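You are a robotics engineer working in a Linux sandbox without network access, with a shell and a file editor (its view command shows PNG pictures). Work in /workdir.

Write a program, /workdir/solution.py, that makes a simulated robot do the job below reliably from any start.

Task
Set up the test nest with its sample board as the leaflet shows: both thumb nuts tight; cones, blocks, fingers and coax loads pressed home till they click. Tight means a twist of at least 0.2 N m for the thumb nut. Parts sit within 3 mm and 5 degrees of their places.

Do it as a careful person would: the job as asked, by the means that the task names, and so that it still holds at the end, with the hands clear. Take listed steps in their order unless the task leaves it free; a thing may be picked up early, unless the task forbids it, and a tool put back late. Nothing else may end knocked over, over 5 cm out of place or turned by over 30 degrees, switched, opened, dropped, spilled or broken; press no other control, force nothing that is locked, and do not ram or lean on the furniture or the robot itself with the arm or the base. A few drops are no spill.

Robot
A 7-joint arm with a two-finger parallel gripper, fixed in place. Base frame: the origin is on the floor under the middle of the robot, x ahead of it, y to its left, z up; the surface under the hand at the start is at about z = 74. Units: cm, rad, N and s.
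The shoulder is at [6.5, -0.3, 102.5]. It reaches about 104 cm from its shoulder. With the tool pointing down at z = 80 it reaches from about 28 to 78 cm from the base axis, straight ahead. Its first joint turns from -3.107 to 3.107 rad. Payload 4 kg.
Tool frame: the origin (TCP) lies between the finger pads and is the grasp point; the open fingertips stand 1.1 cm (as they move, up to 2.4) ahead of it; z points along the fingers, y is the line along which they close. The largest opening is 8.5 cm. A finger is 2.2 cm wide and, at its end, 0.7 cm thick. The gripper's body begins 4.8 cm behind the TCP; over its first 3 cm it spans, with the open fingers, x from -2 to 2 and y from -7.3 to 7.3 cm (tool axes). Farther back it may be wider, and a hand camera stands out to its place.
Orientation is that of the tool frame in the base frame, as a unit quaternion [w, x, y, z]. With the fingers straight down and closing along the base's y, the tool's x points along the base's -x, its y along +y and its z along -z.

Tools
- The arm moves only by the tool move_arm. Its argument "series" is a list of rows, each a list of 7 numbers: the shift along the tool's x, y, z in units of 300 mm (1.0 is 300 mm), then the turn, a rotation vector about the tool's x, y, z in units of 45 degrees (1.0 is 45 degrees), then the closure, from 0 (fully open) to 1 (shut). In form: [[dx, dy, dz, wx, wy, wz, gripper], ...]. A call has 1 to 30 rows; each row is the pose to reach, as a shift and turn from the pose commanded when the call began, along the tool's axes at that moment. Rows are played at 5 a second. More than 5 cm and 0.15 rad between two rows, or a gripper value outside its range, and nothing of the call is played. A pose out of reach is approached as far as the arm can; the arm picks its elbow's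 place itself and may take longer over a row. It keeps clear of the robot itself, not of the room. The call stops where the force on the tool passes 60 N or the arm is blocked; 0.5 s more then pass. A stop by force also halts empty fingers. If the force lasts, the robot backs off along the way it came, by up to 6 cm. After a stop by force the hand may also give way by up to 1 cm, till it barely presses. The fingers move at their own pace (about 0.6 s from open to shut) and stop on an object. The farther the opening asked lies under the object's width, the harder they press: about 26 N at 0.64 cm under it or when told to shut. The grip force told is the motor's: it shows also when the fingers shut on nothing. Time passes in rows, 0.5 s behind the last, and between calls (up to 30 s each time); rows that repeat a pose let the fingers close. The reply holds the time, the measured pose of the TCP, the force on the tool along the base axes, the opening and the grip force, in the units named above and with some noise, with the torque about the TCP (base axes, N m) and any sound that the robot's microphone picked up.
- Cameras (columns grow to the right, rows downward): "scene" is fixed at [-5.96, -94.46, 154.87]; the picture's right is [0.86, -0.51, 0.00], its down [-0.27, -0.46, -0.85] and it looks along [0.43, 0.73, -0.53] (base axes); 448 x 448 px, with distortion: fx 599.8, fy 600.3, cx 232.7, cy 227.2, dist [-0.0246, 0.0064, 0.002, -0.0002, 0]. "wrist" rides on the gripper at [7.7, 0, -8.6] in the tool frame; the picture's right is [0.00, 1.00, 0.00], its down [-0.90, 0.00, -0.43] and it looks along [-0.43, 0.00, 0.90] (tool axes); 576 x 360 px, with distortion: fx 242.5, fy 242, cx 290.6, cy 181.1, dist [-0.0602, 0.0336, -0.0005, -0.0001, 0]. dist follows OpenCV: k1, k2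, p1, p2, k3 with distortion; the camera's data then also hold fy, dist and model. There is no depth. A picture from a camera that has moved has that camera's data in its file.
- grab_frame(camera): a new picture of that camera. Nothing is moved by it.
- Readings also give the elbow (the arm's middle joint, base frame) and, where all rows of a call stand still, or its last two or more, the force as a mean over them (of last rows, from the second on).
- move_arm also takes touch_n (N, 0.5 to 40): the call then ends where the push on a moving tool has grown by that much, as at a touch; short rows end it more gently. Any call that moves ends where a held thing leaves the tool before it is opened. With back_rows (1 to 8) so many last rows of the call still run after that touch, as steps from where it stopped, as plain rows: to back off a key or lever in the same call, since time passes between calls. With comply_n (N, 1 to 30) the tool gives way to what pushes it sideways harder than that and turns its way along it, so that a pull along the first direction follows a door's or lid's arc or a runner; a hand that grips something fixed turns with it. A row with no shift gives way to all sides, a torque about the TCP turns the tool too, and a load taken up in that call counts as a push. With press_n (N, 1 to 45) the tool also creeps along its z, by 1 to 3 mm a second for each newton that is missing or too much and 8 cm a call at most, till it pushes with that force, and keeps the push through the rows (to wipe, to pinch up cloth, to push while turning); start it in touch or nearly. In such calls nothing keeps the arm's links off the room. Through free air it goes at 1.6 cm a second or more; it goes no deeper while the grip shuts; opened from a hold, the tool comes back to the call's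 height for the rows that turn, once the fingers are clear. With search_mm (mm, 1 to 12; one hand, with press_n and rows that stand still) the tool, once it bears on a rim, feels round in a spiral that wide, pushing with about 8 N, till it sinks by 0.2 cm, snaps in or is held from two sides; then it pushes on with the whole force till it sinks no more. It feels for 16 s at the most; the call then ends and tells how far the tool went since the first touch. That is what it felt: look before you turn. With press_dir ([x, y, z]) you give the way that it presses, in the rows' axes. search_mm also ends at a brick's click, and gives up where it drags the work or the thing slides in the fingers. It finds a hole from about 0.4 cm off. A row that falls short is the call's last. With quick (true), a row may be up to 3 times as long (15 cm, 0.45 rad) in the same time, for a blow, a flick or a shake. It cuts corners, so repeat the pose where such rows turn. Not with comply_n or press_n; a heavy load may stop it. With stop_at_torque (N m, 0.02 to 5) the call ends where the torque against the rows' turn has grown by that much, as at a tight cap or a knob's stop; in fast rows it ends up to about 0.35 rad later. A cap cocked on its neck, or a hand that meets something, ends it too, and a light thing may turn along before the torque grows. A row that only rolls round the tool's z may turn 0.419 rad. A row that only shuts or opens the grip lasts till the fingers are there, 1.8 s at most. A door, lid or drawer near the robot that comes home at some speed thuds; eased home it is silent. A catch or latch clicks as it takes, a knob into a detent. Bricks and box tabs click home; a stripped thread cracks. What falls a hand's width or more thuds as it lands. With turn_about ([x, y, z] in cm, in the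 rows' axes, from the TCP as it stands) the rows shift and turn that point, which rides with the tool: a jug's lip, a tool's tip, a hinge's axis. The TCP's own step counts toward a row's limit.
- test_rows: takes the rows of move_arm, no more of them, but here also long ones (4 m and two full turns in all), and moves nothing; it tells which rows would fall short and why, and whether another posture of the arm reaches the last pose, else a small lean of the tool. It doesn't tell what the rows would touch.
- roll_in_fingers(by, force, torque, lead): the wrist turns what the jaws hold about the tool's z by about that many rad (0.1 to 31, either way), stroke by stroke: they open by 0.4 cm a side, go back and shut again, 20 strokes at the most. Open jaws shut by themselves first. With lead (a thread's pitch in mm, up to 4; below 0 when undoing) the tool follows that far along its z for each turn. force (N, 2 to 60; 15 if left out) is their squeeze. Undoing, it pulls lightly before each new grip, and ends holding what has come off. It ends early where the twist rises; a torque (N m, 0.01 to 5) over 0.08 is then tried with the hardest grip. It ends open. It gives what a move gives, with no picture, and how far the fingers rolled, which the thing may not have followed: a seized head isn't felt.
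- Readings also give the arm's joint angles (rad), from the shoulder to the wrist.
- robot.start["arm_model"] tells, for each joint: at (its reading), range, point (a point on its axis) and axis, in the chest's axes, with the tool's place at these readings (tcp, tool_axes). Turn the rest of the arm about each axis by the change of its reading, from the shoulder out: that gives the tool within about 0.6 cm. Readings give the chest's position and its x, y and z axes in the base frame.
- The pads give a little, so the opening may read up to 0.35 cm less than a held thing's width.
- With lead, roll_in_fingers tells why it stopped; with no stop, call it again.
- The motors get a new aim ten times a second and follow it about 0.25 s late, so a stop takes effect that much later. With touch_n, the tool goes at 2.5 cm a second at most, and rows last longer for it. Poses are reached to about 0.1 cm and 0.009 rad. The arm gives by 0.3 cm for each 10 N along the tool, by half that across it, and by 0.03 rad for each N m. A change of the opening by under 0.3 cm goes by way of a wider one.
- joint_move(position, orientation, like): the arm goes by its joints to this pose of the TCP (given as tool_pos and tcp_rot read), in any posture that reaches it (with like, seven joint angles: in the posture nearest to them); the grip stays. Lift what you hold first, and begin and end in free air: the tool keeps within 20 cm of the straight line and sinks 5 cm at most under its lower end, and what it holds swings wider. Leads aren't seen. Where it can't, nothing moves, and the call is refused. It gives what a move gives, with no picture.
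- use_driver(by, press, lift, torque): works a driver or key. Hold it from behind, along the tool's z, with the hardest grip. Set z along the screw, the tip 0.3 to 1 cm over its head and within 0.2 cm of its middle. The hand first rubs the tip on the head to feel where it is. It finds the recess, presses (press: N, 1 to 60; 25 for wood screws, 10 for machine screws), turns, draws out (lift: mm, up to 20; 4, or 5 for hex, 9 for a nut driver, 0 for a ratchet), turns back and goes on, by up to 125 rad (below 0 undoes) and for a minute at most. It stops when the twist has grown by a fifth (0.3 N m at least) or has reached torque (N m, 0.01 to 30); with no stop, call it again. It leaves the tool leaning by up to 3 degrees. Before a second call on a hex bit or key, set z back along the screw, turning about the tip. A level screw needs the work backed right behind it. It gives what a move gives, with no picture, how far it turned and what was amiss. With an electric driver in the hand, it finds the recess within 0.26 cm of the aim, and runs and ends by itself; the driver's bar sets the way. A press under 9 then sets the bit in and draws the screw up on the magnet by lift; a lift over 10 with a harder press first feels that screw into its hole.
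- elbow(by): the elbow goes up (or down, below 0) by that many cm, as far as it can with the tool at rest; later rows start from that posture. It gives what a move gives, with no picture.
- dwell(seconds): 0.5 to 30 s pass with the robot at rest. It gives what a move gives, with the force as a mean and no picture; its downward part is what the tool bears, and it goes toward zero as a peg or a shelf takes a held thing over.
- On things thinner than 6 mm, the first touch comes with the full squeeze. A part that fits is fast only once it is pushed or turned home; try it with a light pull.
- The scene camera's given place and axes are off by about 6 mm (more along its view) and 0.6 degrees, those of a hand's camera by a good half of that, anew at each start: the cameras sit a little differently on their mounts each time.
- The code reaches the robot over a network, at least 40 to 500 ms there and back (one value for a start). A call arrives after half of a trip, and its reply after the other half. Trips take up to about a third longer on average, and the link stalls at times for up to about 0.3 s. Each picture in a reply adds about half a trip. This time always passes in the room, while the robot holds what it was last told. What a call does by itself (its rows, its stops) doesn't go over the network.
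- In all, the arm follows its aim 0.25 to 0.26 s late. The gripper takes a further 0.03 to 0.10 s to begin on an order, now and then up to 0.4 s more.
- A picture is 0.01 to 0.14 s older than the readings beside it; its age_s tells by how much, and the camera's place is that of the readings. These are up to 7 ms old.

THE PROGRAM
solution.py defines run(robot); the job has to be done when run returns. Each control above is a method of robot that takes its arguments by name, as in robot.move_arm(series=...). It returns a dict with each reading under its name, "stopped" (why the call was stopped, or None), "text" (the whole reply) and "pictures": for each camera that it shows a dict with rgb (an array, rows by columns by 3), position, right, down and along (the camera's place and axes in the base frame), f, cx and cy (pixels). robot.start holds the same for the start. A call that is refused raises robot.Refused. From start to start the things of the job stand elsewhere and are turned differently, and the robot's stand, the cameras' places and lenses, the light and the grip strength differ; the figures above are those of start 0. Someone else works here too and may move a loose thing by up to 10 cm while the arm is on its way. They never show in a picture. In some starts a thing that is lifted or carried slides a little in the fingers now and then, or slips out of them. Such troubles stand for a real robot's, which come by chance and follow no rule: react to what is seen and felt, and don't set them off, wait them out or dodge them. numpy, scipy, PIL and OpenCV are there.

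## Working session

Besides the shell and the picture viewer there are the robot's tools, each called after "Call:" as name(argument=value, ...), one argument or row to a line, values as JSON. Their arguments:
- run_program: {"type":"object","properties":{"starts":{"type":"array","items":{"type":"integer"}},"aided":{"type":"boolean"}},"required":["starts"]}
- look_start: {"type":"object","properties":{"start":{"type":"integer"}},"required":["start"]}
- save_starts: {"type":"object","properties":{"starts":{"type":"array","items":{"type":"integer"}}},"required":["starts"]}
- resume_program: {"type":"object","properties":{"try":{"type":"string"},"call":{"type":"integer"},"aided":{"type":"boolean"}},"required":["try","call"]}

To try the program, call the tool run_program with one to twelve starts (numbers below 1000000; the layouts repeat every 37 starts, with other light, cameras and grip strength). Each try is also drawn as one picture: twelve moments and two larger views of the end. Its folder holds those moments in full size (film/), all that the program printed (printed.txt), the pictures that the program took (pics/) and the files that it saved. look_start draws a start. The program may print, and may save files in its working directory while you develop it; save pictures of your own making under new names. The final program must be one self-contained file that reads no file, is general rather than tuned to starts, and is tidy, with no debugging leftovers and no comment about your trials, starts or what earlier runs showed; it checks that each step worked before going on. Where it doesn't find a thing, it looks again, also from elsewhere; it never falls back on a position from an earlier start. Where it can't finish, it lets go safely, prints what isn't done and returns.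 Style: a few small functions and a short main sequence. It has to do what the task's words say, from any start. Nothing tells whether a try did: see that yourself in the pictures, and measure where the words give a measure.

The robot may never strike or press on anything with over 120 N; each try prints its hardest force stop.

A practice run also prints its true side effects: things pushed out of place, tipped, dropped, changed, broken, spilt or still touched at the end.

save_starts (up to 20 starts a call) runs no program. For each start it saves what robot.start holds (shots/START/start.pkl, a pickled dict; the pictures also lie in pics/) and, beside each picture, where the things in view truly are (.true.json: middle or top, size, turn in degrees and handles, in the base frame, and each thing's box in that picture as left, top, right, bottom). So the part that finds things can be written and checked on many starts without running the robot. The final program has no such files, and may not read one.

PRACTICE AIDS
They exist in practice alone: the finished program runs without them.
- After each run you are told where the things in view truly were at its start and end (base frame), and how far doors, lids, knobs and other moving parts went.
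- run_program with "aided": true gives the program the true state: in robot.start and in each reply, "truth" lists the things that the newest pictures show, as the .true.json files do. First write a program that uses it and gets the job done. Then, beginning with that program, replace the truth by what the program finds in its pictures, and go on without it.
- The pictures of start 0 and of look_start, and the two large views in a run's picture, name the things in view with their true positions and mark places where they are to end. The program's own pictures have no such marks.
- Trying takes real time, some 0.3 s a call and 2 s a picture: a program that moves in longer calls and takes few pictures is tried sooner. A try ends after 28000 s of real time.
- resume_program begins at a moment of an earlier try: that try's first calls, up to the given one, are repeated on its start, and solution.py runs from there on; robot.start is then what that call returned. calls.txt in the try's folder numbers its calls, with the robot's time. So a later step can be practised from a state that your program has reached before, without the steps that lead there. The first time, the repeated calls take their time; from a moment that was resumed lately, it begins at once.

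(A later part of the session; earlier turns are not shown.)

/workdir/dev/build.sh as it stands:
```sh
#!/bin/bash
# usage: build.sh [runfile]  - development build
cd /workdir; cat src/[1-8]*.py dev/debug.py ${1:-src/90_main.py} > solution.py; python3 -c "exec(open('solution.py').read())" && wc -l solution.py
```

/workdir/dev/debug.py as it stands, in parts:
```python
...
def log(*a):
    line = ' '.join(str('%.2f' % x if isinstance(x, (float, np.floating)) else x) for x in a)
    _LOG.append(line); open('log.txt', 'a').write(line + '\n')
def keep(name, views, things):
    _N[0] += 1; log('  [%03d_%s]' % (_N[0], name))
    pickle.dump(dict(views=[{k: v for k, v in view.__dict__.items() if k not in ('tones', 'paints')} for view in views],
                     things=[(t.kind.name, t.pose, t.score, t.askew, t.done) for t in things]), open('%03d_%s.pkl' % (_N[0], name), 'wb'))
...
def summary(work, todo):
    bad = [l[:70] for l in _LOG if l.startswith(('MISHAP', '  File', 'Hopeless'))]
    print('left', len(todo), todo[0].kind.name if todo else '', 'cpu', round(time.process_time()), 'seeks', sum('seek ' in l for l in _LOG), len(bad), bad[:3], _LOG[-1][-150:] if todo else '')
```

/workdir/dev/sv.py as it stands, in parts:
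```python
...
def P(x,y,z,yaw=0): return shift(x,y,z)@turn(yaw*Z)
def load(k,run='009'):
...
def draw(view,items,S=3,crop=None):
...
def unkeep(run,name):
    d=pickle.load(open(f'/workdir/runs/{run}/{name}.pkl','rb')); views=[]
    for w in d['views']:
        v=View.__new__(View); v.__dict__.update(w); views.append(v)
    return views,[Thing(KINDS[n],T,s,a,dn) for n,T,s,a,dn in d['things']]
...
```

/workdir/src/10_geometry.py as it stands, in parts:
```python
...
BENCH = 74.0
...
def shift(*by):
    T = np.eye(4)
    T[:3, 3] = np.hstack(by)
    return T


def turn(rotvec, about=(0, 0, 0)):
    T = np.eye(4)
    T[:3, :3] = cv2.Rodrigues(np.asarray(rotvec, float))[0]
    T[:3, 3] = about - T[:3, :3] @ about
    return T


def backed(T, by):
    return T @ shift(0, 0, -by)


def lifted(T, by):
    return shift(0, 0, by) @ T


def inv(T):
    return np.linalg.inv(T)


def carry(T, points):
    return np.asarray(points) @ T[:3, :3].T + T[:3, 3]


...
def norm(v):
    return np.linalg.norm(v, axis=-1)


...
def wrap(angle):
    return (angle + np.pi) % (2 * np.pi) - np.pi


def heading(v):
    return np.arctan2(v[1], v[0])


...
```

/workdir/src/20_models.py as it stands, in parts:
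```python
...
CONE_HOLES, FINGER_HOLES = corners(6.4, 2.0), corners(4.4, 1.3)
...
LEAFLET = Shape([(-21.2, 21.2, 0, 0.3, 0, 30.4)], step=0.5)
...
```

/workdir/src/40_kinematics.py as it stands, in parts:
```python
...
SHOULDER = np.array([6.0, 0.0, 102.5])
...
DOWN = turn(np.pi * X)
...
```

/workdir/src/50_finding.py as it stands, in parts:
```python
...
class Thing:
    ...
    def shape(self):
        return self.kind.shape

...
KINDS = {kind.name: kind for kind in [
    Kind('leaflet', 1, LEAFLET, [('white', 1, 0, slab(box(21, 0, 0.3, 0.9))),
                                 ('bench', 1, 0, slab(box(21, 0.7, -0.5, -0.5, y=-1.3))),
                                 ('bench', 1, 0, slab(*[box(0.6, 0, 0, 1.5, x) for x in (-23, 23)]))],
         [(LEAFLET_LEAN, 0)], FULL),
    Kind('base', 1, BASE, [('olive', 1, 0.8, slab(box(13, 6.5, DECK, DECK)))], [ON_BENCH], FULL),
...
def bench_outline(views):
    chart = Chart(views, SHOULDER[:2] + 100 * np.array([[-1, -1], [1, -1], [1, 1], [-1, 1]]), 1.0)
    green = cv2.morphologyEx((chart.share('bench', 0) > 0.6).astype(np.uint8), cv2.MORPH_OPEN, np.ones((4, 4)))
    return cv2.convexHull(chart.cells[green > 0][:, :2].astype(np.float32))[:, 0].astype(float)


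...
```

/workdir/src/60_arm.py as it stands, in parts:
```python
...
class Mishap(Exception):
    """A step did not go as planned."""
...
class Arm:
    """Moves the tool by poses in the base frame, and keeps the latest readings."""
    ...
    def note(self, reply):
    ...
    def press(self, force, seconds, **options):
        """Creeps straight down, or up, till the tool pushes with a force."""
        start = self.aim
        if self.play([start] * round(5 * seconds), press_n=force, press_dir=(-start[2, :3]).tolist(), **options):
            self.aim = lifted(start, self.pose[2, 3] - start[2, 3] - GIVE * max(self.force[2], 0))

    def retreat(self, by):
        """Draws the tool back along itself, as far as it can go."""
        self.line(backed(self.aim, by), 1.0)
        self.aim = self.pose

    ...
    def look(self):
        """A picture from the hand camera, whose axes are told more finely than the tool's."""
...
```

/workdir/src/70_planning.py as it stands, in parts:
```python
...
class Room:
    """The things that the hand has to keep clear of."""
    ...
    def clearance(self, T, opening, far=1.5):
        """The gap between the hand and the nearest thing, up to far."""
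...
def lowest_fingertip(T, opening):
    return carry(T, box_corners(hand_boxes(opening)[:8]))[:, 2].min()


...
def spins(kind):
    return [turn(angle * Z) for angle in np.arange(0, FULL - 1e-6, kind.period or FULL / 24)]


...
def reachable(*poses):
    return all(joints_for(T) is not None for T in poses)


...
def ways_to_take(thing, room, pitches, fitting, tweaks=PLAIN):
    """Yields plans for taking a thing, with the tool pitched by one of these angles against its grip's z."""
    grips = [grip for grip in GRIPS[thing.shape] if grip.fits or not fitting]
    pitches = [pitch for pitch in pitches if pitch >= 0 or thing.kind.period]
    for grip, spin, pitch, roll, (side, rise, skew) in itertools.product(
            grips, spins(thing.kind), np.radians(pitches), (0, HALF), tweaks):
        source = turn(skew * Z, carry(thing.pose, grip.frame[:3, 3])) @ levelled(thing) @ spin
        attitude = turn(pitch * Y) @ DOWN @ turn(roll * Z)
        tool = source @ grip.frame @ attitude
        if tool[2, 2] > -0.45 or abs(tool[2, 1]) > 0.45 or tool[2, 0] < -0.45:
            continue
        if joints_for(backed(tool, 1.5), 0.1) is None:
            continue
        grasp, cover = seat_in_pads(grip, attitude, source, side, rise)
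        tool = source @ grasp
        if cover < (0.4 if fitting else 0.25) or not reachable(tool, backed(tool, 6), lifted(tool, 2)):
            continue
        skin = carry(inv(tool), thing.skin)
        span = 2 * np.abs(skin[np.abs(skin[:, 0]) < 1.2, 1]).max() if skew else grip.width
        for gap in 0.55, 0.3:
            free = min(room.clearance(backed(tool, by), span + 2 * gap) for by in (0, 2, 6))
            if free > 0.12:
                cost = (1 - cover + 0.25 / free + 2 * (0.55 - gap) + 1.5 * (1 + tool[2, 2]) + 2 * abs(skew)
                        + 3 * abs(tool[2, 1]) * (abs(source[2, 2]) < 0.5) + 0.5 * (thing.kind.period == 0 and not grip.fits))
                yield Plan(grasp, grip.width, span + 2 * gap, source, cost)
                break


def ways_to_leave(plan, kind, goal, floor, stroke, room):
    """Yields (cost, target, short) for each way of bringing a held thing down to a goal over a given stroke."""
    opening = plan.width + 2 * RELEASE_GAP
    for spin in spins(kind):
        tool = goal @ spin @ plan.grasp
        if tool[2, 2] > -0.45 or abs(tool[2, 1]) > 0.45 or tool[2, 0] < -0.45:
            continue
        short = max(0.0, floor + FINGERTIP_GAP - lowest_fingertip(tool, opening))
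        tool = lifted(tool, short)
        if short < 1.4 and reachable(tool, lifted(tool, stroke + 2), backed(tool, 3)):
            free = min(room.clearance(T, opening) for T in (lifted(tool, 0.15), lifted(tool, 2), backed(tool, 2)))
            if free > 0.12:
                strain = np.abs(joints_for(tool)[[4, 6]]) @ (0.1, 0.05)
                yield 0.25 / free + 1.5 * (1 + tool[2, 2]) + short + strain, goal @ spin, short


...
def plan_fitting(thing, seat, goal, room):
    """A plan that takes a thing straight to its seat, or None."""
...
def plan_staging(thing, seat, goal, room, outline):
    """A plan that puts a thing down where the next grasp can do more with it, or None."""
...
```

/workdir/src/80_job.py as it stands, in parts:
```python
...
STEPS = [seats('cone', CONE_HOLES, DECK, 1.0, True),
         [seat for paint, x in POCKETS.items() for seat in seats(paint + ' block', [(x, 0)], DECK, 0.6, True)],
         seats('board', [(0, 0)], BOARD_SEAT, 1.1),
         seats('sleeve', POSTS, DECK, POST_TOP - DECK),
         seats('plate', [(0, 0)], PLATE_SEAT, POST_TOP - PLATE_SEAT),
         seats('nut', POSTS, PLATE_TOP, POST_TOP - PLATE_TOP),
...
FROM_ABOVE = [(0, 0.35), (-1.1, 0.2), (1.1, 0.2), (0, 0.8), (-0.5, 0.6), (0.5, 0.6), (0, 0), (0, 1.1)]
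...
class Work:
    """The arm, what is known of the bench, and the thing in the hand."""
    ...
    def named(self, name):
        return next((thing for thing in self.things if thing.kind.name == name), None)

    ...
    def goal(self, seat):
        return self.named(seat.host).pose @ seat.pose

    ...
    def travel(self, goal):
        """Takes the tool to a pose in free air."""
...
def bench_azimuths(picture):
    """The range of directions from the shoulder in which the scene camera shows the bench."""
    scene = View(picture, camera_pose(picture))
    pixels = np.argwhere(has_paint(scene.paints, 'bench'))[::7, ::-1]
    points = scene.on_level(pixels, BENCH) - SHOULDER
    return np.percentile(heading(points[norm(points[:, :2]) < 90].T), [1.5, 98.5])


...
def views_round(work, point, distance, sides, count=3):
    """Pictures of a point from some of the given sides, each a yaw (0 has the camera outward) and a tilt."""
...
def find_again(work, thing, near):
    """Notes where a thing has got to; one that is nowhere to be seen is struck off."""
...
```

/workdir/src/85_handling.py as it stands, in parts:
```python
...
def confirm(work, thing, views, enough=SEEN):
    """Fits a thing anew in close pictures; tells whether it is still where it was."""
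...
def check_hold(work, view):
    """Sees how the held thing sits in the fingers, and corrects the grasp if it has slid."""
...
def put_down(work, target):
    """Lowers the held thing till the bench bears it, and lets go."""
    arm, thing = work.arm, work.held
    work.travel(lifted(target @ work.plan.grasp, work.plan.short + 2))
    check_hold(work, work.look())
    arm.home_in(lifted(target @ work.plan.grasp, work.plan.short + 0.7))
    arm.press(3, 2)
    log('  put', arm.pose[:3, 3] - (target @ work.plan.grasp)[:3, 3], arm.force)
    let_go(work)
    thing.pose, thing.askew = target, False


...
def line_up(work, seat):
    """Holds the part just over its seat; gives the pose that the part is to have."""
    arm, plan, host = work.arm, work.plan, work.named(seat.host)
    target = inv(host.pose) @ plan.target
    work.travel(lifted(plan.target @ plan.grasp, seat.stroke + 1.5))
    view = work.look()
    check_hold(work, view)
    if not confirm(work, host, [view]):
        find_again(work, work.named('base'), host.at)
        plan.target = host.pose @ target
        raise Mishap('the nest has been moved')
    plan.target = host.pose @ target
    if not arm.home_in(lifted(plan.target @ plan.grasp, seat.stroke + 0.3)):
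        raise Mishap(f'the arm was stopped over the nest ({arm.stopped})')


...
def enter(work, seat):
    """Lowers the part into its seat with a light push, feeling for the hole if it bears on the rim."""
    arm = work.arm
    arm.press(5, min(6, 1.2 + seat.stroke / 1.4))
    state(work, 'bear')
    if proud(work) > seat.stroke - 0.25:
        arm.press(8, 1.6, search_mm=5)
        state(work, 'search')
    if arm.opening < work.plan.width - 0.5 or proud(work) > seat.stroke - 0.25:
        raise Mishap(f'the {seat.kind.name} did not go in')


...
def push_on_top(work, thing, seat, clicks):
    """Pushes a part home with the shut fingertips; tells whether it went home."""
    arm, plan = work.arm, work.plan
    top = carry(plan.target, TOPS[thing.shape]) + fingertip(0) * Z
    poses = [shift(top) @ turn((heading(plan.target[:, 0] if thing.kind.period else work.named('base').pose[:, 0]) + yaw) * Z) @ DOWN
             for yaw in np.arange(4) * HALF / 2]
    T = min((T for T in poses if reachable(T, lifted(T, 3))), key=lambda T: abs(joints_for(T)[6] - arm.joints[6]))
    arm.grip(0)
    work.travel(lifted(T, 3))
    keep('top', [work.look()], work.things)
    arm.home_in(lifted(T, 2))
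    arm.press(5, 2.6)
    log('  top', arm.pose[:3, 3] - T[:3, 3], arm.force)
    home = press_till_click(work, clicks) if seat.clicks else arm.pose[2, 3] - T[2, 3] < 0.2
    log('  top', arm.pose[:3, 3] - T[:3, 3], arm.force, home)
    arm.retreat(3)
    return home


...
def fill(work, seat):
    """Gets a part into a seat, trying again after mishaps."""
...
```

Call:
run_program(
  starts=[0],
)

```text
start 0: the program ran to its end; ended at 902 s after 338 calls; force stops 0; side effects: none; picture: runs/017_start0/film.png
truly, at the start (base frame, cm): test nest base middle [47.3, 6.5, 79.3], turned -39.0 degrees; sample board middle [37.1, -24.6, 76.0], turned 176.0 degrees; spacer sleeve middle [59.3, 53.8, 76.5], turned -93.0 degrees; spacer sleeve middle [49.1, 48.9, 76.5], turned 164.0 degrees; press plate middle [49.5, -20.5, 76.0], turned -90.0 degrees; guide cone middle [37.0, 48.0, 78.8], turned -90.0 degrees; guide cone middle [37.0, 43.0, 78.8], turned -90.0 degrees; guide cone middle [37.0, 38.0, 78.8], turned -90.0 degrees; guide cone middle [37.0, 33.0, 78.8], turned -90.0 degrees; probe block middle [52.7, 40.9, 75.3], turned 103.0 degrees; probe block middle [59.5, 25.4, 75.3], turned -132.0 degrees; probe block middle [65.9, 19.0, 75.3], turned 112.0 degrees; probe block middle [68.3, 41.1, 75.3], turned 45.0 degrees; thumb nut middle [72.8, -16.6, 74.7], turned -163.0 degrees; thumb nut middle [60.4, -37.3, 74.7], turned 145.0 degrees; push finger middle [32.9, 35.6, 74.7], turned -177.0 degrees
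truly, at the end (base frame, cm): test nest base middle [47.2, 6.5, 79.3], turned -39.0 degrees; sample board middle [47.2, 6.5, 80.7], turned -39.0 degrees; spacer sleeve middle [55.4, 0.0, 79.9], turned -125.0 degrees; spacer sleeve middle [39.1, 13.1, 79.9], turned 149.0 degrees; press plate middle [47.3, 6.5, 82.8], turned -39.0 degrees; guide cone middle [41.0, 9.0, 78.8], turned -128.0 degrees; guide cone middle [51.0, 1.0, 78.8], turned -144.0 degrees; probe block middle [44.3, 8.9, 78.7], turned 141.0 degrees; probe block middle [46.3, 7.3, 78.7], turned 141.0 degrees; probe block middle [48.2, 5.7, 78.7], turned 141.0 degrees; probe block middle [50.2, 4.2, 78.7], turned -38.0 degrees; thumb nut middle [55.4, 0.0, 83.9], turned -167.0 degrees; thumb nut middle [39.0, 13.1, 83.9], turned 173.0 degrees; push finger middle [32.9, 35.6, 74.7], turned -177.0 degrees; push finger middle [52.2, 25.0, 74.7], turned 164.0 degrees; push finger middle [65.5, 25.8, 74.7], turned -26.0 degrees
left 6 finger cpu 421 seeks 0 1 ['  File "solution.py", line 1484, in fill\n    fetch(work, seat)\n    ~~~'] .py", line 1351, in fetch
    raise Hopeless(f'there is no way to take the {seat.kind.name}')
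<run_path>.Hopeless: there is no way to take the finger
```

```bash
cd /workdir && grep -v '^  \[' runs/017_start0/log.txt | cut -c1-200 | awk 'NR<16 || /block|board|sleeve|plate|nut|roll|hold|bear|press|top|search/' | cut -c1-190 | head -130
```

```text
survey 18 [ 7.59  0.24 -8.58] (0.57, 'tray') [] 30.00
cone direct 1.28 0.00 pitch 0.00 t=67.3 35.63
  see cone 1 0.75 [ 0.01 -0.01  0.  ] 0.00
  see cone 1 0.66 [-0.03  0.   -0.  ] 0.01
  gripped 1.33 1.40 [-0.   -0.01  0.  ] [ 0.1 -0.3  1.4]
  hold 0.46 0.13 [ 0.04  0.   -0.08] [-0.05 -1.46 -0.  ] 1.33
  see base 1 0.66 [-0.05 -0.02  0.  ] 0.03
  bear [0.01 0.06 0.56] [0.  3.  4.8] 1.33 []
  press 20 [ 0.    0.06 -0.03] [-4.7 -1.  21.7] 1.33 ['heard: snap']
cone direct 1.25 0.00 pitch 0.00 t=128.0 41.05
  see cone 1 0.75 [-0.02 -0.04  0.  ] 0.00
  see cone 1 0.68 [-0.06 -0.02 -0.  ] 0.00
  gripped 1.36 1.40 [0.   0.03 0.  ] [ 0.8  0.3 -0.4]
  hold 0.63 0.09 [ 0.03  0.02 -0.04] [ 0.13 -0.99  0.  ] 1.36
  see base 1 0.69 [0.04 0.   0.  ] 0.01
  bear [-0.06  0.    0.53] [-2.5  0.8  5.4] 1.36 []
  press 20 [-0.06  0.01 -0.07] [-7.7 -0.1 19. ] 1.36 ['heard: snap']
  hold 0.57 0.07 [ 0.02  0.01 -0.05] [ 0.04 -0.69  0.  ] 1.38
  bear [-0.02  0.05  0.56] [-1.2  0.4  4.2] 1.38 []
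  press 20 [-0.03  0.06 -0.06] [-5.3 -0.2 20.3] 1.38 ['heard: snap']
  hold 0.50 0.07 [-0.03  0.01 -0.05] [ 0.03 -0.32  0.  ] 1.39
  bear [-0.01  0.01  0.54] [-1.5 -0.7  4.4] 1.39 []
  press 20 [-0.02  0.01 -0.04] [-4.6  0.3 19.2] 1.39 ['heard: snap']
yellow block direct 1.09 0.00 pitch 0.00 t=214.0 47.80
  see yellow block 1 0.78 [-0.02 -0.01  0.  ] 0.41
  see yellow block 1 0.69 [-0.03  0.04  0.  ] 0.52
  hold 0.81 0.14 [-0.07  0.    0.09] [-0.03 -1.15  0.04] 2.78
  bear [-0.04  0.08  0.01] [-2.3  1.3  3. ] 2.78 ['heard: snap']
red block direct 1.09 0.00 pitch 0.00 t=240.4 48.53
  see red block 1 0.82 [-0.01 -0.03 -0.  ] 0.03
  see red block 1 0.80 [-0.02 -0.04  0.  ] 0.10
  hold 0.85 0.12 [-0.05  0.    0.08] [-0.01 -0.97  0.02] 2.82
  bear [-0.05  0.03  0.  ] [-2.1  1.6  5.2] 2.82 ['heard: snap']
blue block direct 1.07 0.00 pitch 0.00 t=266.7 49.15
  see blue block 1 0.89 [-0.05  0.03  0.  ] 0.26
  see blue block 1 0.74 [ 0.01 -0.02  0.  ] 0.09
  hold 0.76 0.07 [-0.05  0.    0.03] [ 0.02 -0.44 -0.03] 2.79
  bear [0.   0.03 0.02] [-0.7  0.1  4.1] 2.79 ['heard: snap']
green block staging 0.67 0.00 t=292.1 50.07
  see green block 1 0.73 [-0.02 -0.08  0.  ] 0.07
  see green block 1 0.73 [-0.03 -0.03  0.  ] 0.05
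  hold 0.84 0.13 [-0.09  0.    0.06] [ 0.03 -1.03 -0.05] 2.82
green block direct 1.07 0.00 pitch 0.00 t=316.2 50.67
  see green block 1 0.84 [ 0.05  0.06 -0.  ] 0.42
  see green block 1 0.74 [-0.01 -0.03  0.  ] 0.39
  hold 0.77 0.14 [-0.09 -0.    0.05] [-0.02 -1.62  0.03] 2.78
  bear [-0.03  0.03  0.03] [-1.2  0.2  4.3] 2.78 ['heard: snap']
board direct 1.26 0.00 pitch 0.00 t=337.5 51.47
  see board 3 0.75 [-0.01  0.   -0.04] 0.31
  see board 1 0.56 [-0.06 -0.02  0.  ] 0.15
  hold 0.59 0.06 [ 0.01  0.03 -0.03] [-0.04 -0.11  0.03] 3.20
  bear [ 0.01 -0.02  0.07] [-0.9 -0.2  6.4] 3.20 []
sleeve direct 0.47 0.00 pitch 0.00 t=383.6 54.52
  see sleeve 1 0.81 [-0.03 -0.06 -0.  ] 0.00
  see sleeve 1 0.72 [-0.04 -0.02  0.  ] 0.00
  hold 0.67 0.10 [ 0.07  0.03 -0.05] [ 0.08 -0.32  0.  ] 2.12
  bear [-0.05  0.02  2.6 ] [-2.7  1.6 -0.5] 2.12 []
sleeve staging 0.48 0.00 t=418.1 58.46
  see sleeve 1 0.82 [-0.02 -0.08  0.  ] 0.00
  see sleeve 1 0.80 [-0.03 -0.01 -0.  ] 0.00
  hold 0.70 0.06 [-0.05  0.02  0.  ] [-0.08 -0.21 -0.02] 2.17
sleeve direct 0.46 0.00 pitch 0.00 t=442.8 60.66
  see sleeve 1 0.84 [ 0.    0.03 -0.  ] 0.01
  see sleeve 1 0.79 [-0.02 -0.02 -0.  ] 0.01
  hold 0.67 0.18 [-0.09  0.05  0.11] [0.04 0.81 0.  ] 2.13
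  bear [-0.06 -0.    1.37] [-0.9 -0.5  0.1] 2.13 []
plate direct 0.54 0.00 pitch 0.00 t=468.6 61.27
  see plate 1 0.92 [-0.02  0.02  0.  ] 0.07
  see plate 1 0.78 [-0.03  0.03  0.  ] 0.01
  hold 0.84 0.13 [-0.01  0.01 -0.05] [-0.06  0.36  0.13] 5.03
  bear [ 0.    0.03 -0.03] [-1.1 -1.   4.2] 5.03 []
nut direct 0.67 0.00 pitch 0.00 t=492.0 64.64
  see nut 1 0.86 [-0.01 -0.01 -0.  ] 0.01
  see nut 1 0.69 [-0.03  0.01 -0.  ] 0.01
  hold 0.86 0.08 [-0.06  0.02  0.03] [-0.01  0.53  0.  ] 2.77
  bear [-0.02  0.02  0.72] [-0.9 -0.2  4.6] 2.74 []
  roll [-0.07 -0.03  0.57] [-0.1  0.8 -0.5] 4.14 ['fingers rolled: 16.581', 'strokes: 6']
  roll [-0.03 -0.01  0.27] [-0.2 -0.4 -0.1] 4.09 ['fingers rolled: 15.708', 'strokes: 6']
  roll [-0.11 -0.03  0.18] [-0.4  0.1  0.6] 4.09 ['fingers rolled: 5.62', 'strokes: 4', 'stopped: the twist at the wrist rose to the torque asked for']
nut direct 0.68 0.00 pitch 0.00 t=692.8 67.20
  see nut 1 0.86 [-0.03  0.    0.  ] 0.01
  see nut 1 0.76 [-0.04 -0.01 -0.  ] 0.01
  hold 0.72 0.16 [-0.05 -0.    0.12] [0.01 1.35 0.  ] 2.75
  bear [-0.03  0.    0.74] [-0.5 -0.6  4.4] 2.75 []
  roll [ 0.05 -0.02  0.51] [-0.5  0.2 -0.1] 4.16 ['fingers rolled: 16.057', 'strokes: 6']
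  roll [0.05 0.02 0.24] [ 1.  -0.5  0.7] 4.16 ['fingers rolled: 15.708', 'strokes: 6']
  roll [0.04 0.04 0.16] [ 0.3 -0.1  0.4] 4.07 ['fingers rolled: 6.51', 'strokes: 5', 'stopped: the twist at the wrist rose to the torque asked for']
```

```bash
cd /workdir && ls runs/017_start0/*.pkl | tail -2; grep "twist" runs/017_start0/trace.txt | cut -c1-400; cat > dev/t15.py <<'E'
exec(open('/workdir/dev/sv.py').read())
f=sorted(glob.glob('runs/017_start0/*_nut.pkl'))[-1]
views,things=unkeep('017_start0',os.path.basename(f)[:-4])
plate=[t for t in things if t.kind.name=='plate'][0]; base=things[0]
nuts=[t for t in things if t.kind.name=='nut']
for n in nuts:
    if not n.done: n.pose=base.pose@STEPS[5][1].pose; n.done=True
pickle.dump([(t.kind.name,t.pose,t.score,t.askew,t.done) for t in things],open('dev/fing0.pkl','wb'))
seat=STEPS[6][0]; goal=plate.pose@seat.pose
for t in things:
    if t.kind.name!='finger': continue
    room=Room([o for o in things if o is not t]); t0=time.time()
    takes=list(ways_to_take(t,room,[-45,-30,30,45],True))
    print(t.at,t.pose[2,:3],len(takes),time.time()-t0)
    for p in takes[:4]:
        tool=p.source@p.grasp
        print('  ',p.cost,p.grasp[:3,3],p.grasp[:3,2],tool[:3,2],lowest_fingertip(tool,2)-BENCH, 'at goal',lowest_fingertip(goal@p.grasp,2.08)-goal[2,3], (goal@p.grasp)[2,:3])
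        print('     ',[(reachable(goal@s@p.grasp),round(float(room.clearance(lifted(goal@s@p.grasp,1),2.08)),2)) for s in spins(t.kind)[::2]])
E
python3 dev/t15.py
```

```text
runs/017_start0/064_see.pkl
runs/017_start0/065_nut.pkl
time: 689.9 | tool_pos: [39.0, 13.07, 86.12] | tcp_rot: [-0.003, -0.508, 0.862, 0.0] | wrist_force: [-0.4, 0.1, 0.6] | mean force: [0.11, 0.1, -0.07] | moment: [0.04, 0.01, 0.0] | grip_width: 4.09 | gripper_force: 0.1 | joint angles: [1.037, 0.499, 0.908, 2.096, -0.546, 0.806, -1.871] | fingers rolled: 5.62 | strokes: 4 | stopped: the twist at the wrist rose to the torque asked for
time: 899.6 | tool_pos: [55.41, 0.01, 86.07] | tcp_rot: [0.002, 0.892, -0.452, 0.004] | wrist_force: [0.3, -0.1, 0.4] | mean force: [0.02, -0.21, -0.12] | moment: [0.04, 0.02, -0.03] | grip_width: 4.07 | gripper_force: 0.1 | joint angles: [0.161, 0.63, 0.251, 1.625, -0.18, 0.904, -0.784] | fingers rolled: 6.51 | strokes: 5 | stopped: the twist at the wrist rose to the torque asked for
[32.87 35.61 74.69] [-1.  0. -0.] 0 0.0351407527923584
[65.58 25.85 74.69] [-1.  0. -0.] 1 0.06904387474060059
   1.192111514980702 [1.94 0.   1.92] [-0.71 -0.   -0.71] [ 0.32  0.63 -0.71] 0.1352747271646706 at goal -0.5754178381907167 [-0.71 -0.   -0.71]
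      [(True, 0.42), (True, 0.42), (True, 0.42), (True, 0.42), (True, 0.42), (True, 0.42), (True, 0.42), (False, 0.42), (False, 0.42), (False, 0.42), (True, 0.42), (True, 0.42)]
[52.18 24.91 74.69] [-1. -0. -0.] 0 0.02681708335876465
[45.96 25.86 74.69] [-1. -0. -0.] 0 0.02908468246459961
```

```bash
cd /workdir && cat > dev/t16.py <<'E'
exec(open('/workdir/dev/sv.py').read())
for k in range(0,37,2):
    tr=json.load(open(f'shots/{k}/pics/000_scene.true.json')); tr=tr if isinstance(tr,list) else tr['things']
    b=[t for t in tr if 'base' in t['name']][0]; B=P(*b['centre'][:2],74,np.radians(b['yaw']))
    az=heading(B[:3,3]-SHOULDER); out=[]
    for pitch in (45,60,75,90):
        s=''
        for a in np.radians(np.arange(-180,180,15)):
            ok=[]
            for h in FINGER_HOLES:
                c=carry(B,(*h,9.2+1.2))
                T=shift(c)@turn((az+a)*Z)@turn(-np.radians(pitch)*Y)@DOWN@shift(0,0,-1.5)
                ok.append(reachable(T,lifted(T,5),backed(T,3)))
            s+='#' if all(ok) else '+' if any(ok) else '.'
        out.append(s)
    print(k,int(norm((B[:3,3]-SHOULDER)[:2])),int(np.degrees(wrap(np.radians(b['yaw'])-az))),*out)
E
python3 dev/t16.py
```

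```text
0 41 -47 ...+#####+.....++####+.. ....+##+.........++#++.. .....++...........+..... ..........+...++........
2 51 77 ...++#####+...+#####+... .....+##+.......###+.... .....+#+.........##..... ......++.........++.....
4 40 -82 ...+#####+.....++####+.. ...++##+.........++#++.. .....++...........++.... .........++...++........
6 53 158 ....+#####+...+#####+... .....+##++.....++##+.... ......##+.......++#..... .......+.........++.....
8 41 -103 ...+#####+.....+#####+.. ...++#++.........+##+... .....++...........++.... .........++...++........
10 48 -125 ...+#####++....######+.. ....+###+.......+###.... .....+#+.........+#+.... ......++......+...+.....
12 41 -103 ...+#####+.....+#####+.. ...++#++.........+##+... .....++...........++.... .........++...++........
14 51 -178 ...++#####+...+#####++.. .....+##+.......+##+.... .....+#+.........+#+.... ......++..+...+..++.....
16 36 -23 ...++##++.......++##++.. ....+++...........+++... .....+.............+.... .........+.....+........
18 48 170 ...+#####+....++#####+.. ....+###+.......+###+... .....+#+.........+#+.... ......++..+......+......
20 50 -95 ...++#####+...+######... .....+##+.......+##+.... .....+#+.........+#+.... ......++.........++.....
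22 35 -179 ...+++#++.......++#+++.. ....+++...........+++... .....+.............+.... .........+.....+........
24 53 -95 ....+#####+...+#####+... .....+###+.....+###+.... ......##+.......+##..... ......++.........++.....
26 56 -164 ....++####+...+#####+... .....+###+.....+###+.... ......+#+.......+##..... .......++.......+#......
28 47 -99 ...+######+...+######+.. ....+###+.......+###+... .....+#+.........+#+.... ......++..........+.....
30 39 -84 ...+####++.....++####+.. ...++#++.........++##... .....++...........+++... .........++...++........
32 47 -64 ...+######....++#####+.. .....###+.......+###+... .....+#+.........+#+.... ......+...+......++.....
34 56 78 ....+#####+...+#####+... .....+###+.....+###+.... ......+#+.......+##..... ......+#+........#+.....
36 41 164 ...+####++.....++####+.. ....++++.........++++... .....++...........+..... ......+..++...++..+.....
```

```bash
cd /workdir && python3 - <<'E'
p='src/70_planning.py'; s=open(p).read()
s=s.replace('''        if tool[2, 2] > -0.45 or abs(tool[2, 1]) > 0.45 or tool[2, 0] < -0.45:
            continue
        short =''','''        if tool[2, 2] > -0.45 or abs(tool[2, 1]) > 0.45:
            continue
        short =''')
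s=s.replace('''            free = min(room.clearance(T, opening) for T in (lifted(tool, 0.15), lifted(tool, 2), backed(tool, 2)))
''','''            free = min(room.clearance(lifted(tool, 0.15), plan.width),
                       *(room.clearance(T, opening) for T in (lifted(tool, 0.15), lifted(tool, 2), backed(tool, 2))))
''')
open(p,'w').write(s)
p='src/60_arm.py'; s=open(p).read()
s=s.replace('''    def retreat(self''','''    def bear(self, force, way):
        """Creeps down, by about a given way at the most, till the tool meets something."""
        lowest = self.pose[2, 3] - way
        while True:
            before = self.pose[2, 3]
            self.press(force, np.clip(0.6 + before - lowest, 1.2, 4))
            if self.stopped or self.force[2] > 0.6 * force or not lowest < self.pose[2, 3] < before - 0.1:
                return

    def retreat(self''')
open(p,'w').write(s)
p='src/85_handling.py'; s=open(p).read()
s=s.replace("    arm.press(3, 2)\n","    arm.bear(4, 1.5)\n").replace("    arm.press(5, min(6, 1.2 + seat.stroke / 1.4))\n","    arm.bear(5, seat.stroke + 0.8)\n").replace("    arm.press(5, 2.6)\n","    arm.bear(5, 2.5)\n")
s=s.replace('''    work.travel(lifted(plan.target @ plan.grasp, seat.stroke + 1.5))
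    view = work.look()
    check_hold(work, view)
    if not confirm(work, host, [view]):
        find_again(work, work.named('base'), host.at)
        plan.target = host.pose @ target
        raise Mishap('the nest has been moved')
    plan.target = host.pose @ target
''','''    hover = lifted(plan.target @ plan.grasp, seat.stroke + 1.5)
    camera_low = hover[2, 0] < -0.3
    there = camera_low and confirm(work, host, views_round(work, host.at, 22, FROM_ABOVE, 1))
    work.travel(hover)
    view = work.look()
    check_hold(work, view)
    if not (there or confirm(work, host, [view])):
        find_again(work, work.named('base'), host.at)
        plan.target = host.pose @ target
        raise Mishap('the nest has been moved')
    plan.target = host.pose @ target
''')
open(p,'w').write(s)
E
cat > dev/t15.py <<'E'
exec(open('/workdir/dev/sv.py').read())
things=[Thing(KINDS[n],T,s,a,d) for n,T,s,a,d in pickle.load(open('dev/fing0.pkl','rb'))]
outline=bench_outline(unkeep('017_start0','001_survey')[0][:-5])
plate=[t for t in things if t.kind.name=='plate'][0]
for seat in STEPS[6]+STEPS[7]:
    goal=[t for t in things if t.kind.name==seat.host][0].pose@seat.pose
    for k in range(3):
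        t0=time.time(); L=[t for t in things if t.kind is seat.kind and not t.done]
        D=[(t,plan_fitting(t,seat,goal,Room([o for o in things if o is not t]))) for t in L]; D=[d for d in D if d[1]]
        if D:
            t,p=min(D,key=lambda d:d[1].cost); print('direct',t.at,p.cost,p.short,(p.target@p.grasp)[2,:3],time.time()-t0); t.pose=p.target; t.done=True; break
        for t in L:
            p=plan_staging(t,seat,goal,Room([o for o in things if o is not t]),outline)
            if p: print('stage',t.at,p.cost,(p.source@p.grasp)[2,:3],p.target[:3,3],time.time()-t0); t.pose=p.target; break
E
python3 dev/t15.py; tail -3 runs/017_start0/calls.txt
cat > dev/run_r.py <<'E'


def run(robot):
    import traceback
    work = Work.__new__(Work); arm = work.arm = Arm.__new__(Arm)
    arm.robot, arm.closure, arm.clicks = robot, 0.6, 0
    arm.note(robot.start); arm.aim = arm.pose
    d = pickle.load(open('/workdir/dev/resume.pkl', 'rb'))
    work.things = [Thing(KINDS[n], T, s, a, dn) for n, T, s, a, dn in d['things']]
    work.outline, work.azimuths, arm.mount, arm.told_mount, work.held, work.plan = d['outline'], d['az'], d['mount'], d['told'], None, None
    todo = list(itertools.chain(*STEPS))[sum(t.done for t in work.things):]
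    try:
        while todo:
            fill(work, todo[0])
            todo.pop(0)
        keep('end', views_round(work, work.named('base').at, 25, FROM_ABOVE), work.things)
    except Exception as e:
        log(''.join(traceback.format_exception(e)[-3:]))
    summary(work, todo)
E
python3 - <<'E'
exec(open('/workdir/dev/sv.py').read())
st=pickle.load(open('shots/0/start.pkl','rb')); views=unkeep('017_start0','001_survey')[0]
class R: start=st
def trace(a): pass
a=Arm(R)
pickle.dump(dict(things=pickle.load(open('dev/fing0.pkl','rb')),outline=bench_outline(views[:-5]),az=bench_azimuths(st['pictures']['scene']),mount=inv(views[0].tool)@views[0].pose,told=a.told_mount),open('dev/resume.pkl','wb'))
E
dev/build.sh dev/run_r.py
```

```text
direct [65.58 25.85 74.69] 3.4759307375302058 0.6754179081906386 [-0.71  0.   -0.71] 0.689009428024292
stage [32.87 35.61 74.69] 1.0067694329092676 [-0. -0. -1.] [ 41.   -40.    74.69] 8.630943536758423
direct [ 41.58 -39.5   74.69] 3.2095515352143558 0.5096522875411864 [-0.5   0.   -0.87] 1.1313283443450928
stage [52.18 24.91 74.69] 0.4355082893284217 [ 0. -0. -1.] [59.   20.   74.69] 6.518298149108887
direct [59.7  19.68 74.69] 3.533548532494409 0.6754179637837723 [-0.71 -0.   -0.71] 0.47873520851135254
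stage [45.96 25.86 74.69] 0.6023065326747926 [ 0.  0. -1.] [56.   23.   74.69] 7.067403316497803
direct [56.72 22.73 74.69] 3.5306009515979144 0.6754179637837723 [-0.71 -0.   -0.71] 0.2811882495880127
direct [ 61.09 -15.05  75.17] 1.0568520220088429 0.0 [ 0.  0. -1.] 3.2408134937286377
direct [ 71.98 -11.3   75.17] 1.074979003979398 0.0 [ 0.  0. -1.] 1.9806756973266602
336 899.6 s grab_frame
337 901.1 s move_arm
338 902.2 s move_arm
1543 solution.py
```

Call:
resume_program(
  try="017_start0",
  call=338,
)

```text
start 0: the program ran to its end; ended at 1343 s after 225 calls; force stops 0; side effects: none; picture: runs/018_start0/film.png
truly, at the start (base frame, cm): test nest base middle [47.3, 6.5, 79.3], turned -39.0 degrees; sample board middle [37.1, -24.6, 76.0], turned 176.0 degrees; spacer sleeve middle [59.3, 53.8, 76.5], turned -93.0 degrees; spacer sleeve middle [49.1, 48.9, 76.5], turned 164.0 degrees; press plate middle [49.5, -20.5, 76.0], turned -90.0 degrees; guide cone middle [37.0, 48.0, 78.8], turned -90.0 degrees; guide cone middle [37.0, 43.0, 78.8], turned -90.0 degrees; guide cone middle [37.0, 38.0, 78.8], turned -90.0 degrees; guide cone middle [37.0, 33.0, 78.8], turned -90.0 degrees; probe block middle [52.7, 40.9, 75.3], turned 103.0 degrees; probe block middle [59.5, 25.4, 75.3], turned -132.0 degrees; probe block middle [65.9, 19.0, 75.3], turned 112.0 degrees; probe block middle [68.3, 41.1, 75.3], turned 45.0 degrees; thumb nut middle [72.8, -16.6, 74.7], turned -163.0 degrees; thumb nut middle [60.4, -37.3, 74.7], turned 145.0 degrees; push finger middle [32.9, 35.6, 74.7], turned -177.0 degrees
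truly, at the end (base frame, cm): test nest base middle [47.3, 6.5, 79.3], turned -39.0 degrees; sample board middle [47.3, 6.5, 80.7], turned -39.0 degrees; spacer sleeve middle [55.5, -0.1, 79.9], turned -126.0 degrees; spacer sleeve middle [39.1, 13.1, 79.9], turned 138.0 degrees; press plate middle [47.3, 6.5, 82.8], turned -39.0 degrees; guide cone middle [39.7, 9.7, 78.1], turned -108.0 degrees; guide cone middle [51.0, 1.0, 78.8], turned -143.0 degrees; probe block middle [44.3, 8.9, 78.7], turned 141.0 degrees; probe block middle [46.3, 7.3, 78.7], turned 141.0 degrees; probe block middle [48.2, 5.7, 78.7], turned 141.0 degrees; probe block middle [50.2, 4.2, 78.7], turned -39.0 degrees; thumb nut middle [55.5, 0.0, 83.9], turned -167.0 degrees; thumb nut middle [39.1, 13.1, 83.9], turned 174.0 degrees; push finger middle [51.6, 4.8, 82.5], turned 67.0 degrees; push finger middle [43.1, 8.3, 82.5], turned -113.0 degrees; push finger middle [44.7, 10.3, 82.5], turned -54.0 degrees
left 0  cpu 41 seeks 1 0 []
```

```bash
cd /workdir && cut -c1-200 runs/018_start0/log.txt | grep -v "^  \[.*_see\|_hold" | head -110; cat > dev/show.py <<'E'
# usage: show.py run name[:view][@x,y,z] ... ; draws kept views with overlay
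exec(open('/workdir/dev/sv.py').read())
run=sys.argv[1]; ims=[]; S=float(os.environ.get('S',1.1)); ov=int(os.environ.get('OV',0))
for a in sys.argv[2:]:
    n,_,i=a.partition(':'); f=glob.glob(f'runs/{run}/{n}*.pkl')[0]
    views,things=unkeep(run,os.path.basename(f)[:-4])
    for v in [views[int(i)]] if i else views[:4]:
        im=draw(v,[(t.shape,t.pose) for t in things if ov and t.shape is not LEAFLET],3 if S>1.5 else 2)
        k=3 if S>1.5 else 2
        im=cv2.resize(im,None,fx=S/k,fy=S/k,interpolation=cv2.INTER_AREA)
        if S>1.5: h,w=im.shape[:2]; im=im[max(0,int(h*.45)-200):int(h*.45)+200, w//2-300:w//2+300]
        cv2.putText(im,a,(4,14),0,.5,(0,0,255)); ims.append(im)
if len(ims)%2 and len(ims)>1: ims.append(0*ims[0])
cv2.imwrite('v/a.png',np.vstack([np.hstack(ims[i:i+2]) for i in range(0,len(ims),2)]))
E
S=2 python3 dev/show.py 018_start0 '*_end'
```

```text
finger direct 3.48 0.68 pitch 45.00 t=912.3 1.75
  see finger 1 0.80 [-0.06 -0.05 -0.  ] 0.59
  see finger 1 0.77 [-0.02 -0.06  0.  ] 0.22
  gripped 1.36 1.38 [ 0.   -0.05  0.  ] [0.4 0.5 0.3]
  see plate 1 0.91 [ 0.13 -0.01  0.  ] 0.12
  hold 0.66 0.33 [-0.03  0.02  0.19] [-0.05  3.46  0.05] 1.36
  bear [-0.01 -0.07  0.54] [-2.  -2.7  4.3] 1.36 []
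  [005_top]
  top [-0.01 -0.    0.02] [-1.5 -0.5  6.3]
  top [-0.02 -0.01  0.03] [-1.1 -0.5  1.8] True
finger staging 1.01 0.00 t=964.2 10.76
  see finger 1 0.71 [-0.06 -0.06 -0.  ] 2.94
  see finger 1 0.64 [ 0.02 -0.01 -0.  ] 2.83
  gripped 4.29 4.27 [ 0.   -0.05  0.  ] [-0.6  0.   0.1]
  hold 0.66 0.08 [-0.06 -0.01  0.04] [-0.06  0.    0.09] 4.29
  put [ 0.06 -0.01 -0.09] [0.  0.4 4.1]
finger direct 3.21 0.51 pitch 30.00 t=999.8 12.41
  see finger 1 0.72 [ 0.12 -0.06 -0.  ] 0.55
  see finger 1 0.61 [-0.05 -0.03 -0.  ] 0.14
  gripped 1.32 1.38 [ 0.    0.05 -0.  ] [0.6 0.1 0.5]
  see plate 1 0.93 [-0.   -0.01  0.  ] 0.05
  hold 0.74 0.27 [-0.11  0.05  0.24] [-0.13 -0.07  0.08] 1.32
  bear [-0.01  0.02  0.33] [-0.2 -0.6  4.2] 1.32 []
  [013_top]
  top [0.01 0.02 0.03] [-1.8 -0.5  5.5]
  top [0.01 0.02 0.03] [-0.5 -0.2  2.3] True
finger staging 0.44 0.00 t=1050.5 20.26
  see finger 1 0.74 [-0.01  0.01 -0.  ] 0.35
  see finger 1 0.71 [-0.02  0.06  0.  ] 0.22
  gripped 1.34 1.38 [0.   0.05 0.  ] [0.  0.7 0. ]
  hold 0.73 0.14 [-0.01  0.02  0.04] [0.   2.34 0.06] 1.34
  put [ 0.03  0.04 -0.02] [-0.5 -0.9  3.4]
finger direct 3.53 0.68 pitch 45.00 t=1089.6 21.28
  see finger 1 0.29 [ 0.    0.02 -0.  ] 3.62
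  seek finger 3 [(0.7534799689835587, array([59.94, 20.05, 74.69]), np.float64(2.1184161167848877e-10), False)]
finger direct 3.53 0.68 pitch 45.00 t=1117.4 24.30
  see finger 1 0.75 [-0.07  0.01 -0.  ] 1.27
  see finger 1 0.66 [ 0.03 -0.03 -0.  ] 0.51
  gripped 1.32 1.38 [0.   0.01 0.  ] [-0.3  0.4  0.8]
  see plate 1 0.94 [-0.01  0.02  0.  ] 0.04
  hold 0.89 0.43 [-0.19  0.03  0.21] [-0.1   3.8   0.12] 1.32
  bear [-0.07  0.1   0.64] [-0.9  2.5  5.4] 1.32 []
  [023_top]
  top [-0.01 -0.01  0.  ] [-1.1 -1.1  5.1]
  top [-0.02 -0.01  0.01] [-0.4  0.4  1.4] True
finger staging 0.60 0.00 t=1175.5 30.31
  see finger 1 0.79 [-0.   -0.04 -0.  ] 0.54
  see finger 1 0.70 [0.01 0.06 0.  ] 0.26
  gripped 1.37 1.38 [ 0.   -0.02  0.  ] [-0.4 -0.9  0. ]
  hold 0.76 0.11 [ 0.01  0.02 -0.02] [0.01 2.3  0.07] 1.37
  put [ 0.03 -0.02 -0.06] [-1.4 -1.   2.5]
finger direct 3.53 0.68 pitch 45.00 t=1211.2 31.02
  see finger 1 0.69 [ 0.03 -0.1  -0.  ] 0.57
  see finger 1 0.67 [-0.03 -0.03 -0.  ] 0.13
  gripped 1.30 1.38 [0.   0.01 0.  ] [ 0.3 -0.1 -0.2]
  see plate 1 0.93 [ 0.01 -0.    0.  ] 0.00
  hold 0.81 0.47 [-0.17  0.    0.26] [-0.    4.15  0.  ] 1.30
  bear [-0.06  0.14  0.58] [-1.5  2.4  4.7] 1.30 []
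  [031_top]
  top [0.06 0.03 0.03] [ 1.2 -0.1  6. ]
  top [0.01 0.03 0.03] [ 0.2 -0.6  3. ] True
load direct 1.06 0.00 pitch 0.00 t=1263.6 36.66
  see load 1 0.77 [-0.05  0.01 -0.  ] 0.00
  see load 1 0.68 [-0.01 -0.03  0.  ] 0.00
  gripped 1.41 1.44 [0.   0.01 0.  ] [ 0.8 -0.7  1.6]
  hold 0.71 0.08 [-0.05  0.02  0.04] [ 0.02 -0.5  -0.  ] 1.41
  see base 1 0.83 [ 0.09 -0.03 -0.  ] 0.01
  bear [0.01 0.02 0.64] [-0.5 -0.8  5.2] 1.41 []
  press 20 [ 0.03  0.08 -0.3 ] [-2.9  1.4 16.2] 1.32 ['heard: snap']
load direct 1.07 0.00 pitch 0.00 t=1296.8 39.65
  see load 1 0.69 [-0.05 -0.02  0.  ] 0.00
  see load 1 0.70 [ 0.01 -0.01  0.  ] 0.00
  gripped 1.44 1.44 [0.   0.06 0.  ] [ 0.2 -0.2  0.1]
  hold 0.79 0.10 [-0.07  0.01  0.03] [ 0.04 -1.1   0.  ] 1.44
  see base 1 0.79 [-0.01 -0.02  0.  ] 0.07
  bear [-0.03  0.02  0.65] [-0.8  0.   3.7] 1.44 []
  press 20 [ 0.02  0.08 -0.46] [-2.   1.5 15.7] 1.44 ['heard: snap']
  [040_end]
```

View /workdir/v/a.png

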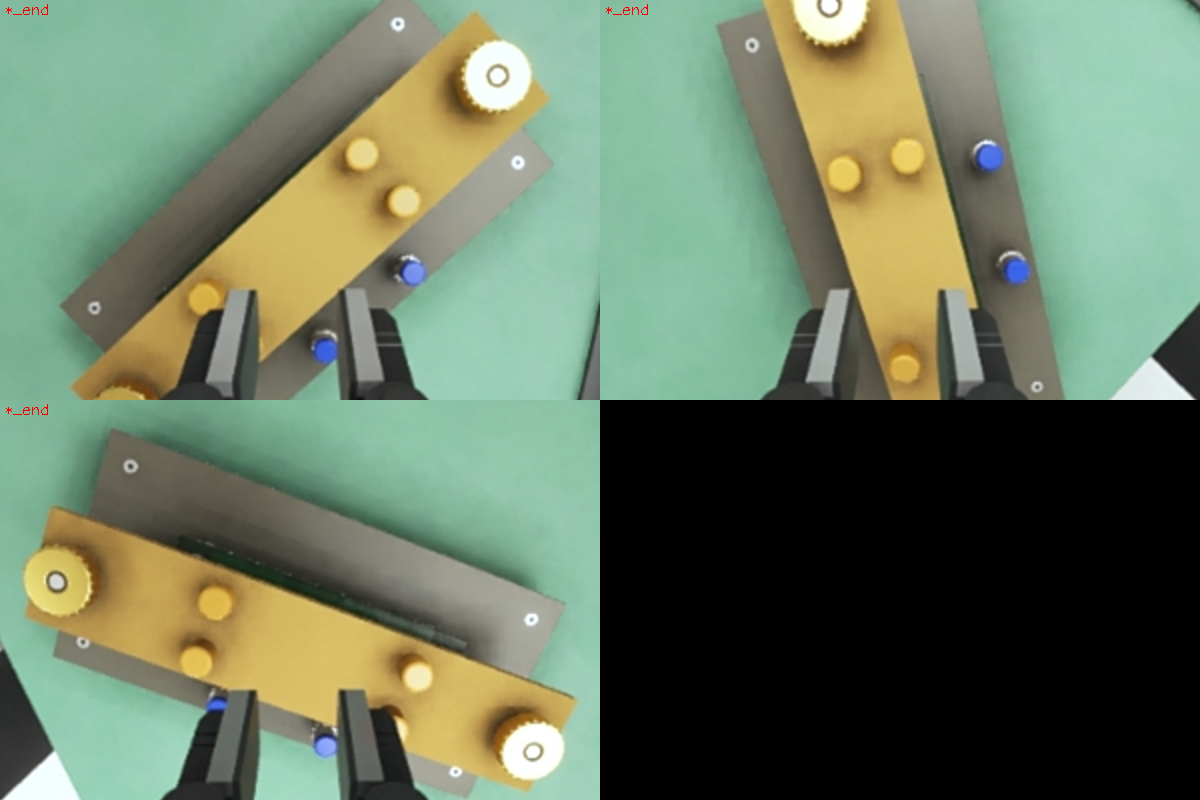

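```bash
cd /workdir && ls runs/018_start0/film runs/017_start0/film; head -3 runs/018_start0/calls.txt; grep -n "heard" runs/018_start0/trace.txt | cut -c1-60,250-400; sed -n 1,3p runs/018_start0/printed.txt | cut -c1-200; grep -n "heard" runs/017_start0/trace.txt | sed 's/| tcp_rot.*heard/heard/' | cut -c1-150
```

```text
runs/017_start0/film:
00_0s.png
01_27s.png
02_65s.png
03_118s.png
04_149s.png
05_188s.png
06_247s.png
07_306s.png
08_382s.png
09_474s.png
10_690s.png
11_902s.png

runs/018_start0/film:
00_0s.png
01_45s.png
02_95s.png
03_142s.png
04_178s.png
05_248s.png
06_309s.png
07_440s.png
08_653s.png
09_1012s.png
10_1192s.png
11_1343s.png
1 0.8 s move_arm
2 7.8 s joint_move
3 8.5 s move_arm
22:time: 961.3 | tool_pos: [44.7, 10.29, 86.98] | tcp_rot: [, 0.45, -0.147, 1.925, 0.087, 0.768, 0.553] | heard: snap
60:time: 1047.6 | tool_pos: [51.59, 4.8, 86.99] | tcp_rot: [.559, -0.18, 1.728, 0.124, 0.864, 0.681] | heard: snap
107:time: 1172.6 | tool_pos: [43.07, 8.27, 86.96] | tcp_rot:.408, 0.155, 1.995, -0.089, 0.745, -0.805] | heard: snap
147:time: 1260.7 | tool_pos: [50.01, 2.8, 86.99] | tcp_rot:  0.517, 0.195, 1.799, -0.131, 0.833, -0.616] | heard: snap
162:time: 1292.8 | tool_pos: [41.86, 4.59, 79.96] | tcp_rot:7, 0.543, -0.141, 2.115, 0.154, 0.492, 0.621] | heard: snap
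177:time: 1321.9 | tool_pos: [46.5, 0.78, 79.82] | tcp_rot: 6, 0.606, -0.155, 1.976, 0.161, 0.571, 0.731] | heard: snap
left 0  cpu 41 seeks 1 0 [] 
38:time: 123.5 | tool_pos: [43.48, 12.18, 80.14] heard: snap
53:time: 153.9 | tool_pos: [53.43, 4.1, 80.17] heard: snap
68:time: 183.3 | tool_pos: [41.02, 9.02, 80.1] heard: snap
83:time: 210.1 | tool_pos: [50.96, 0.98, 80.16] heard: snap
99:time: 236.3 | tool_pos: [44.27, 8.96, 80.64] heard: snap
115:time: 262.6 | tool_pos: [46.26, 7.33, 80.62] heard: snap
131:time: 287.8 | tool_pos: [48.2, 5.78, 80.65] heard: snap
160:time: 333.4 | tool_pos: [50.14, 4.21, 80.64] heard: snap
```

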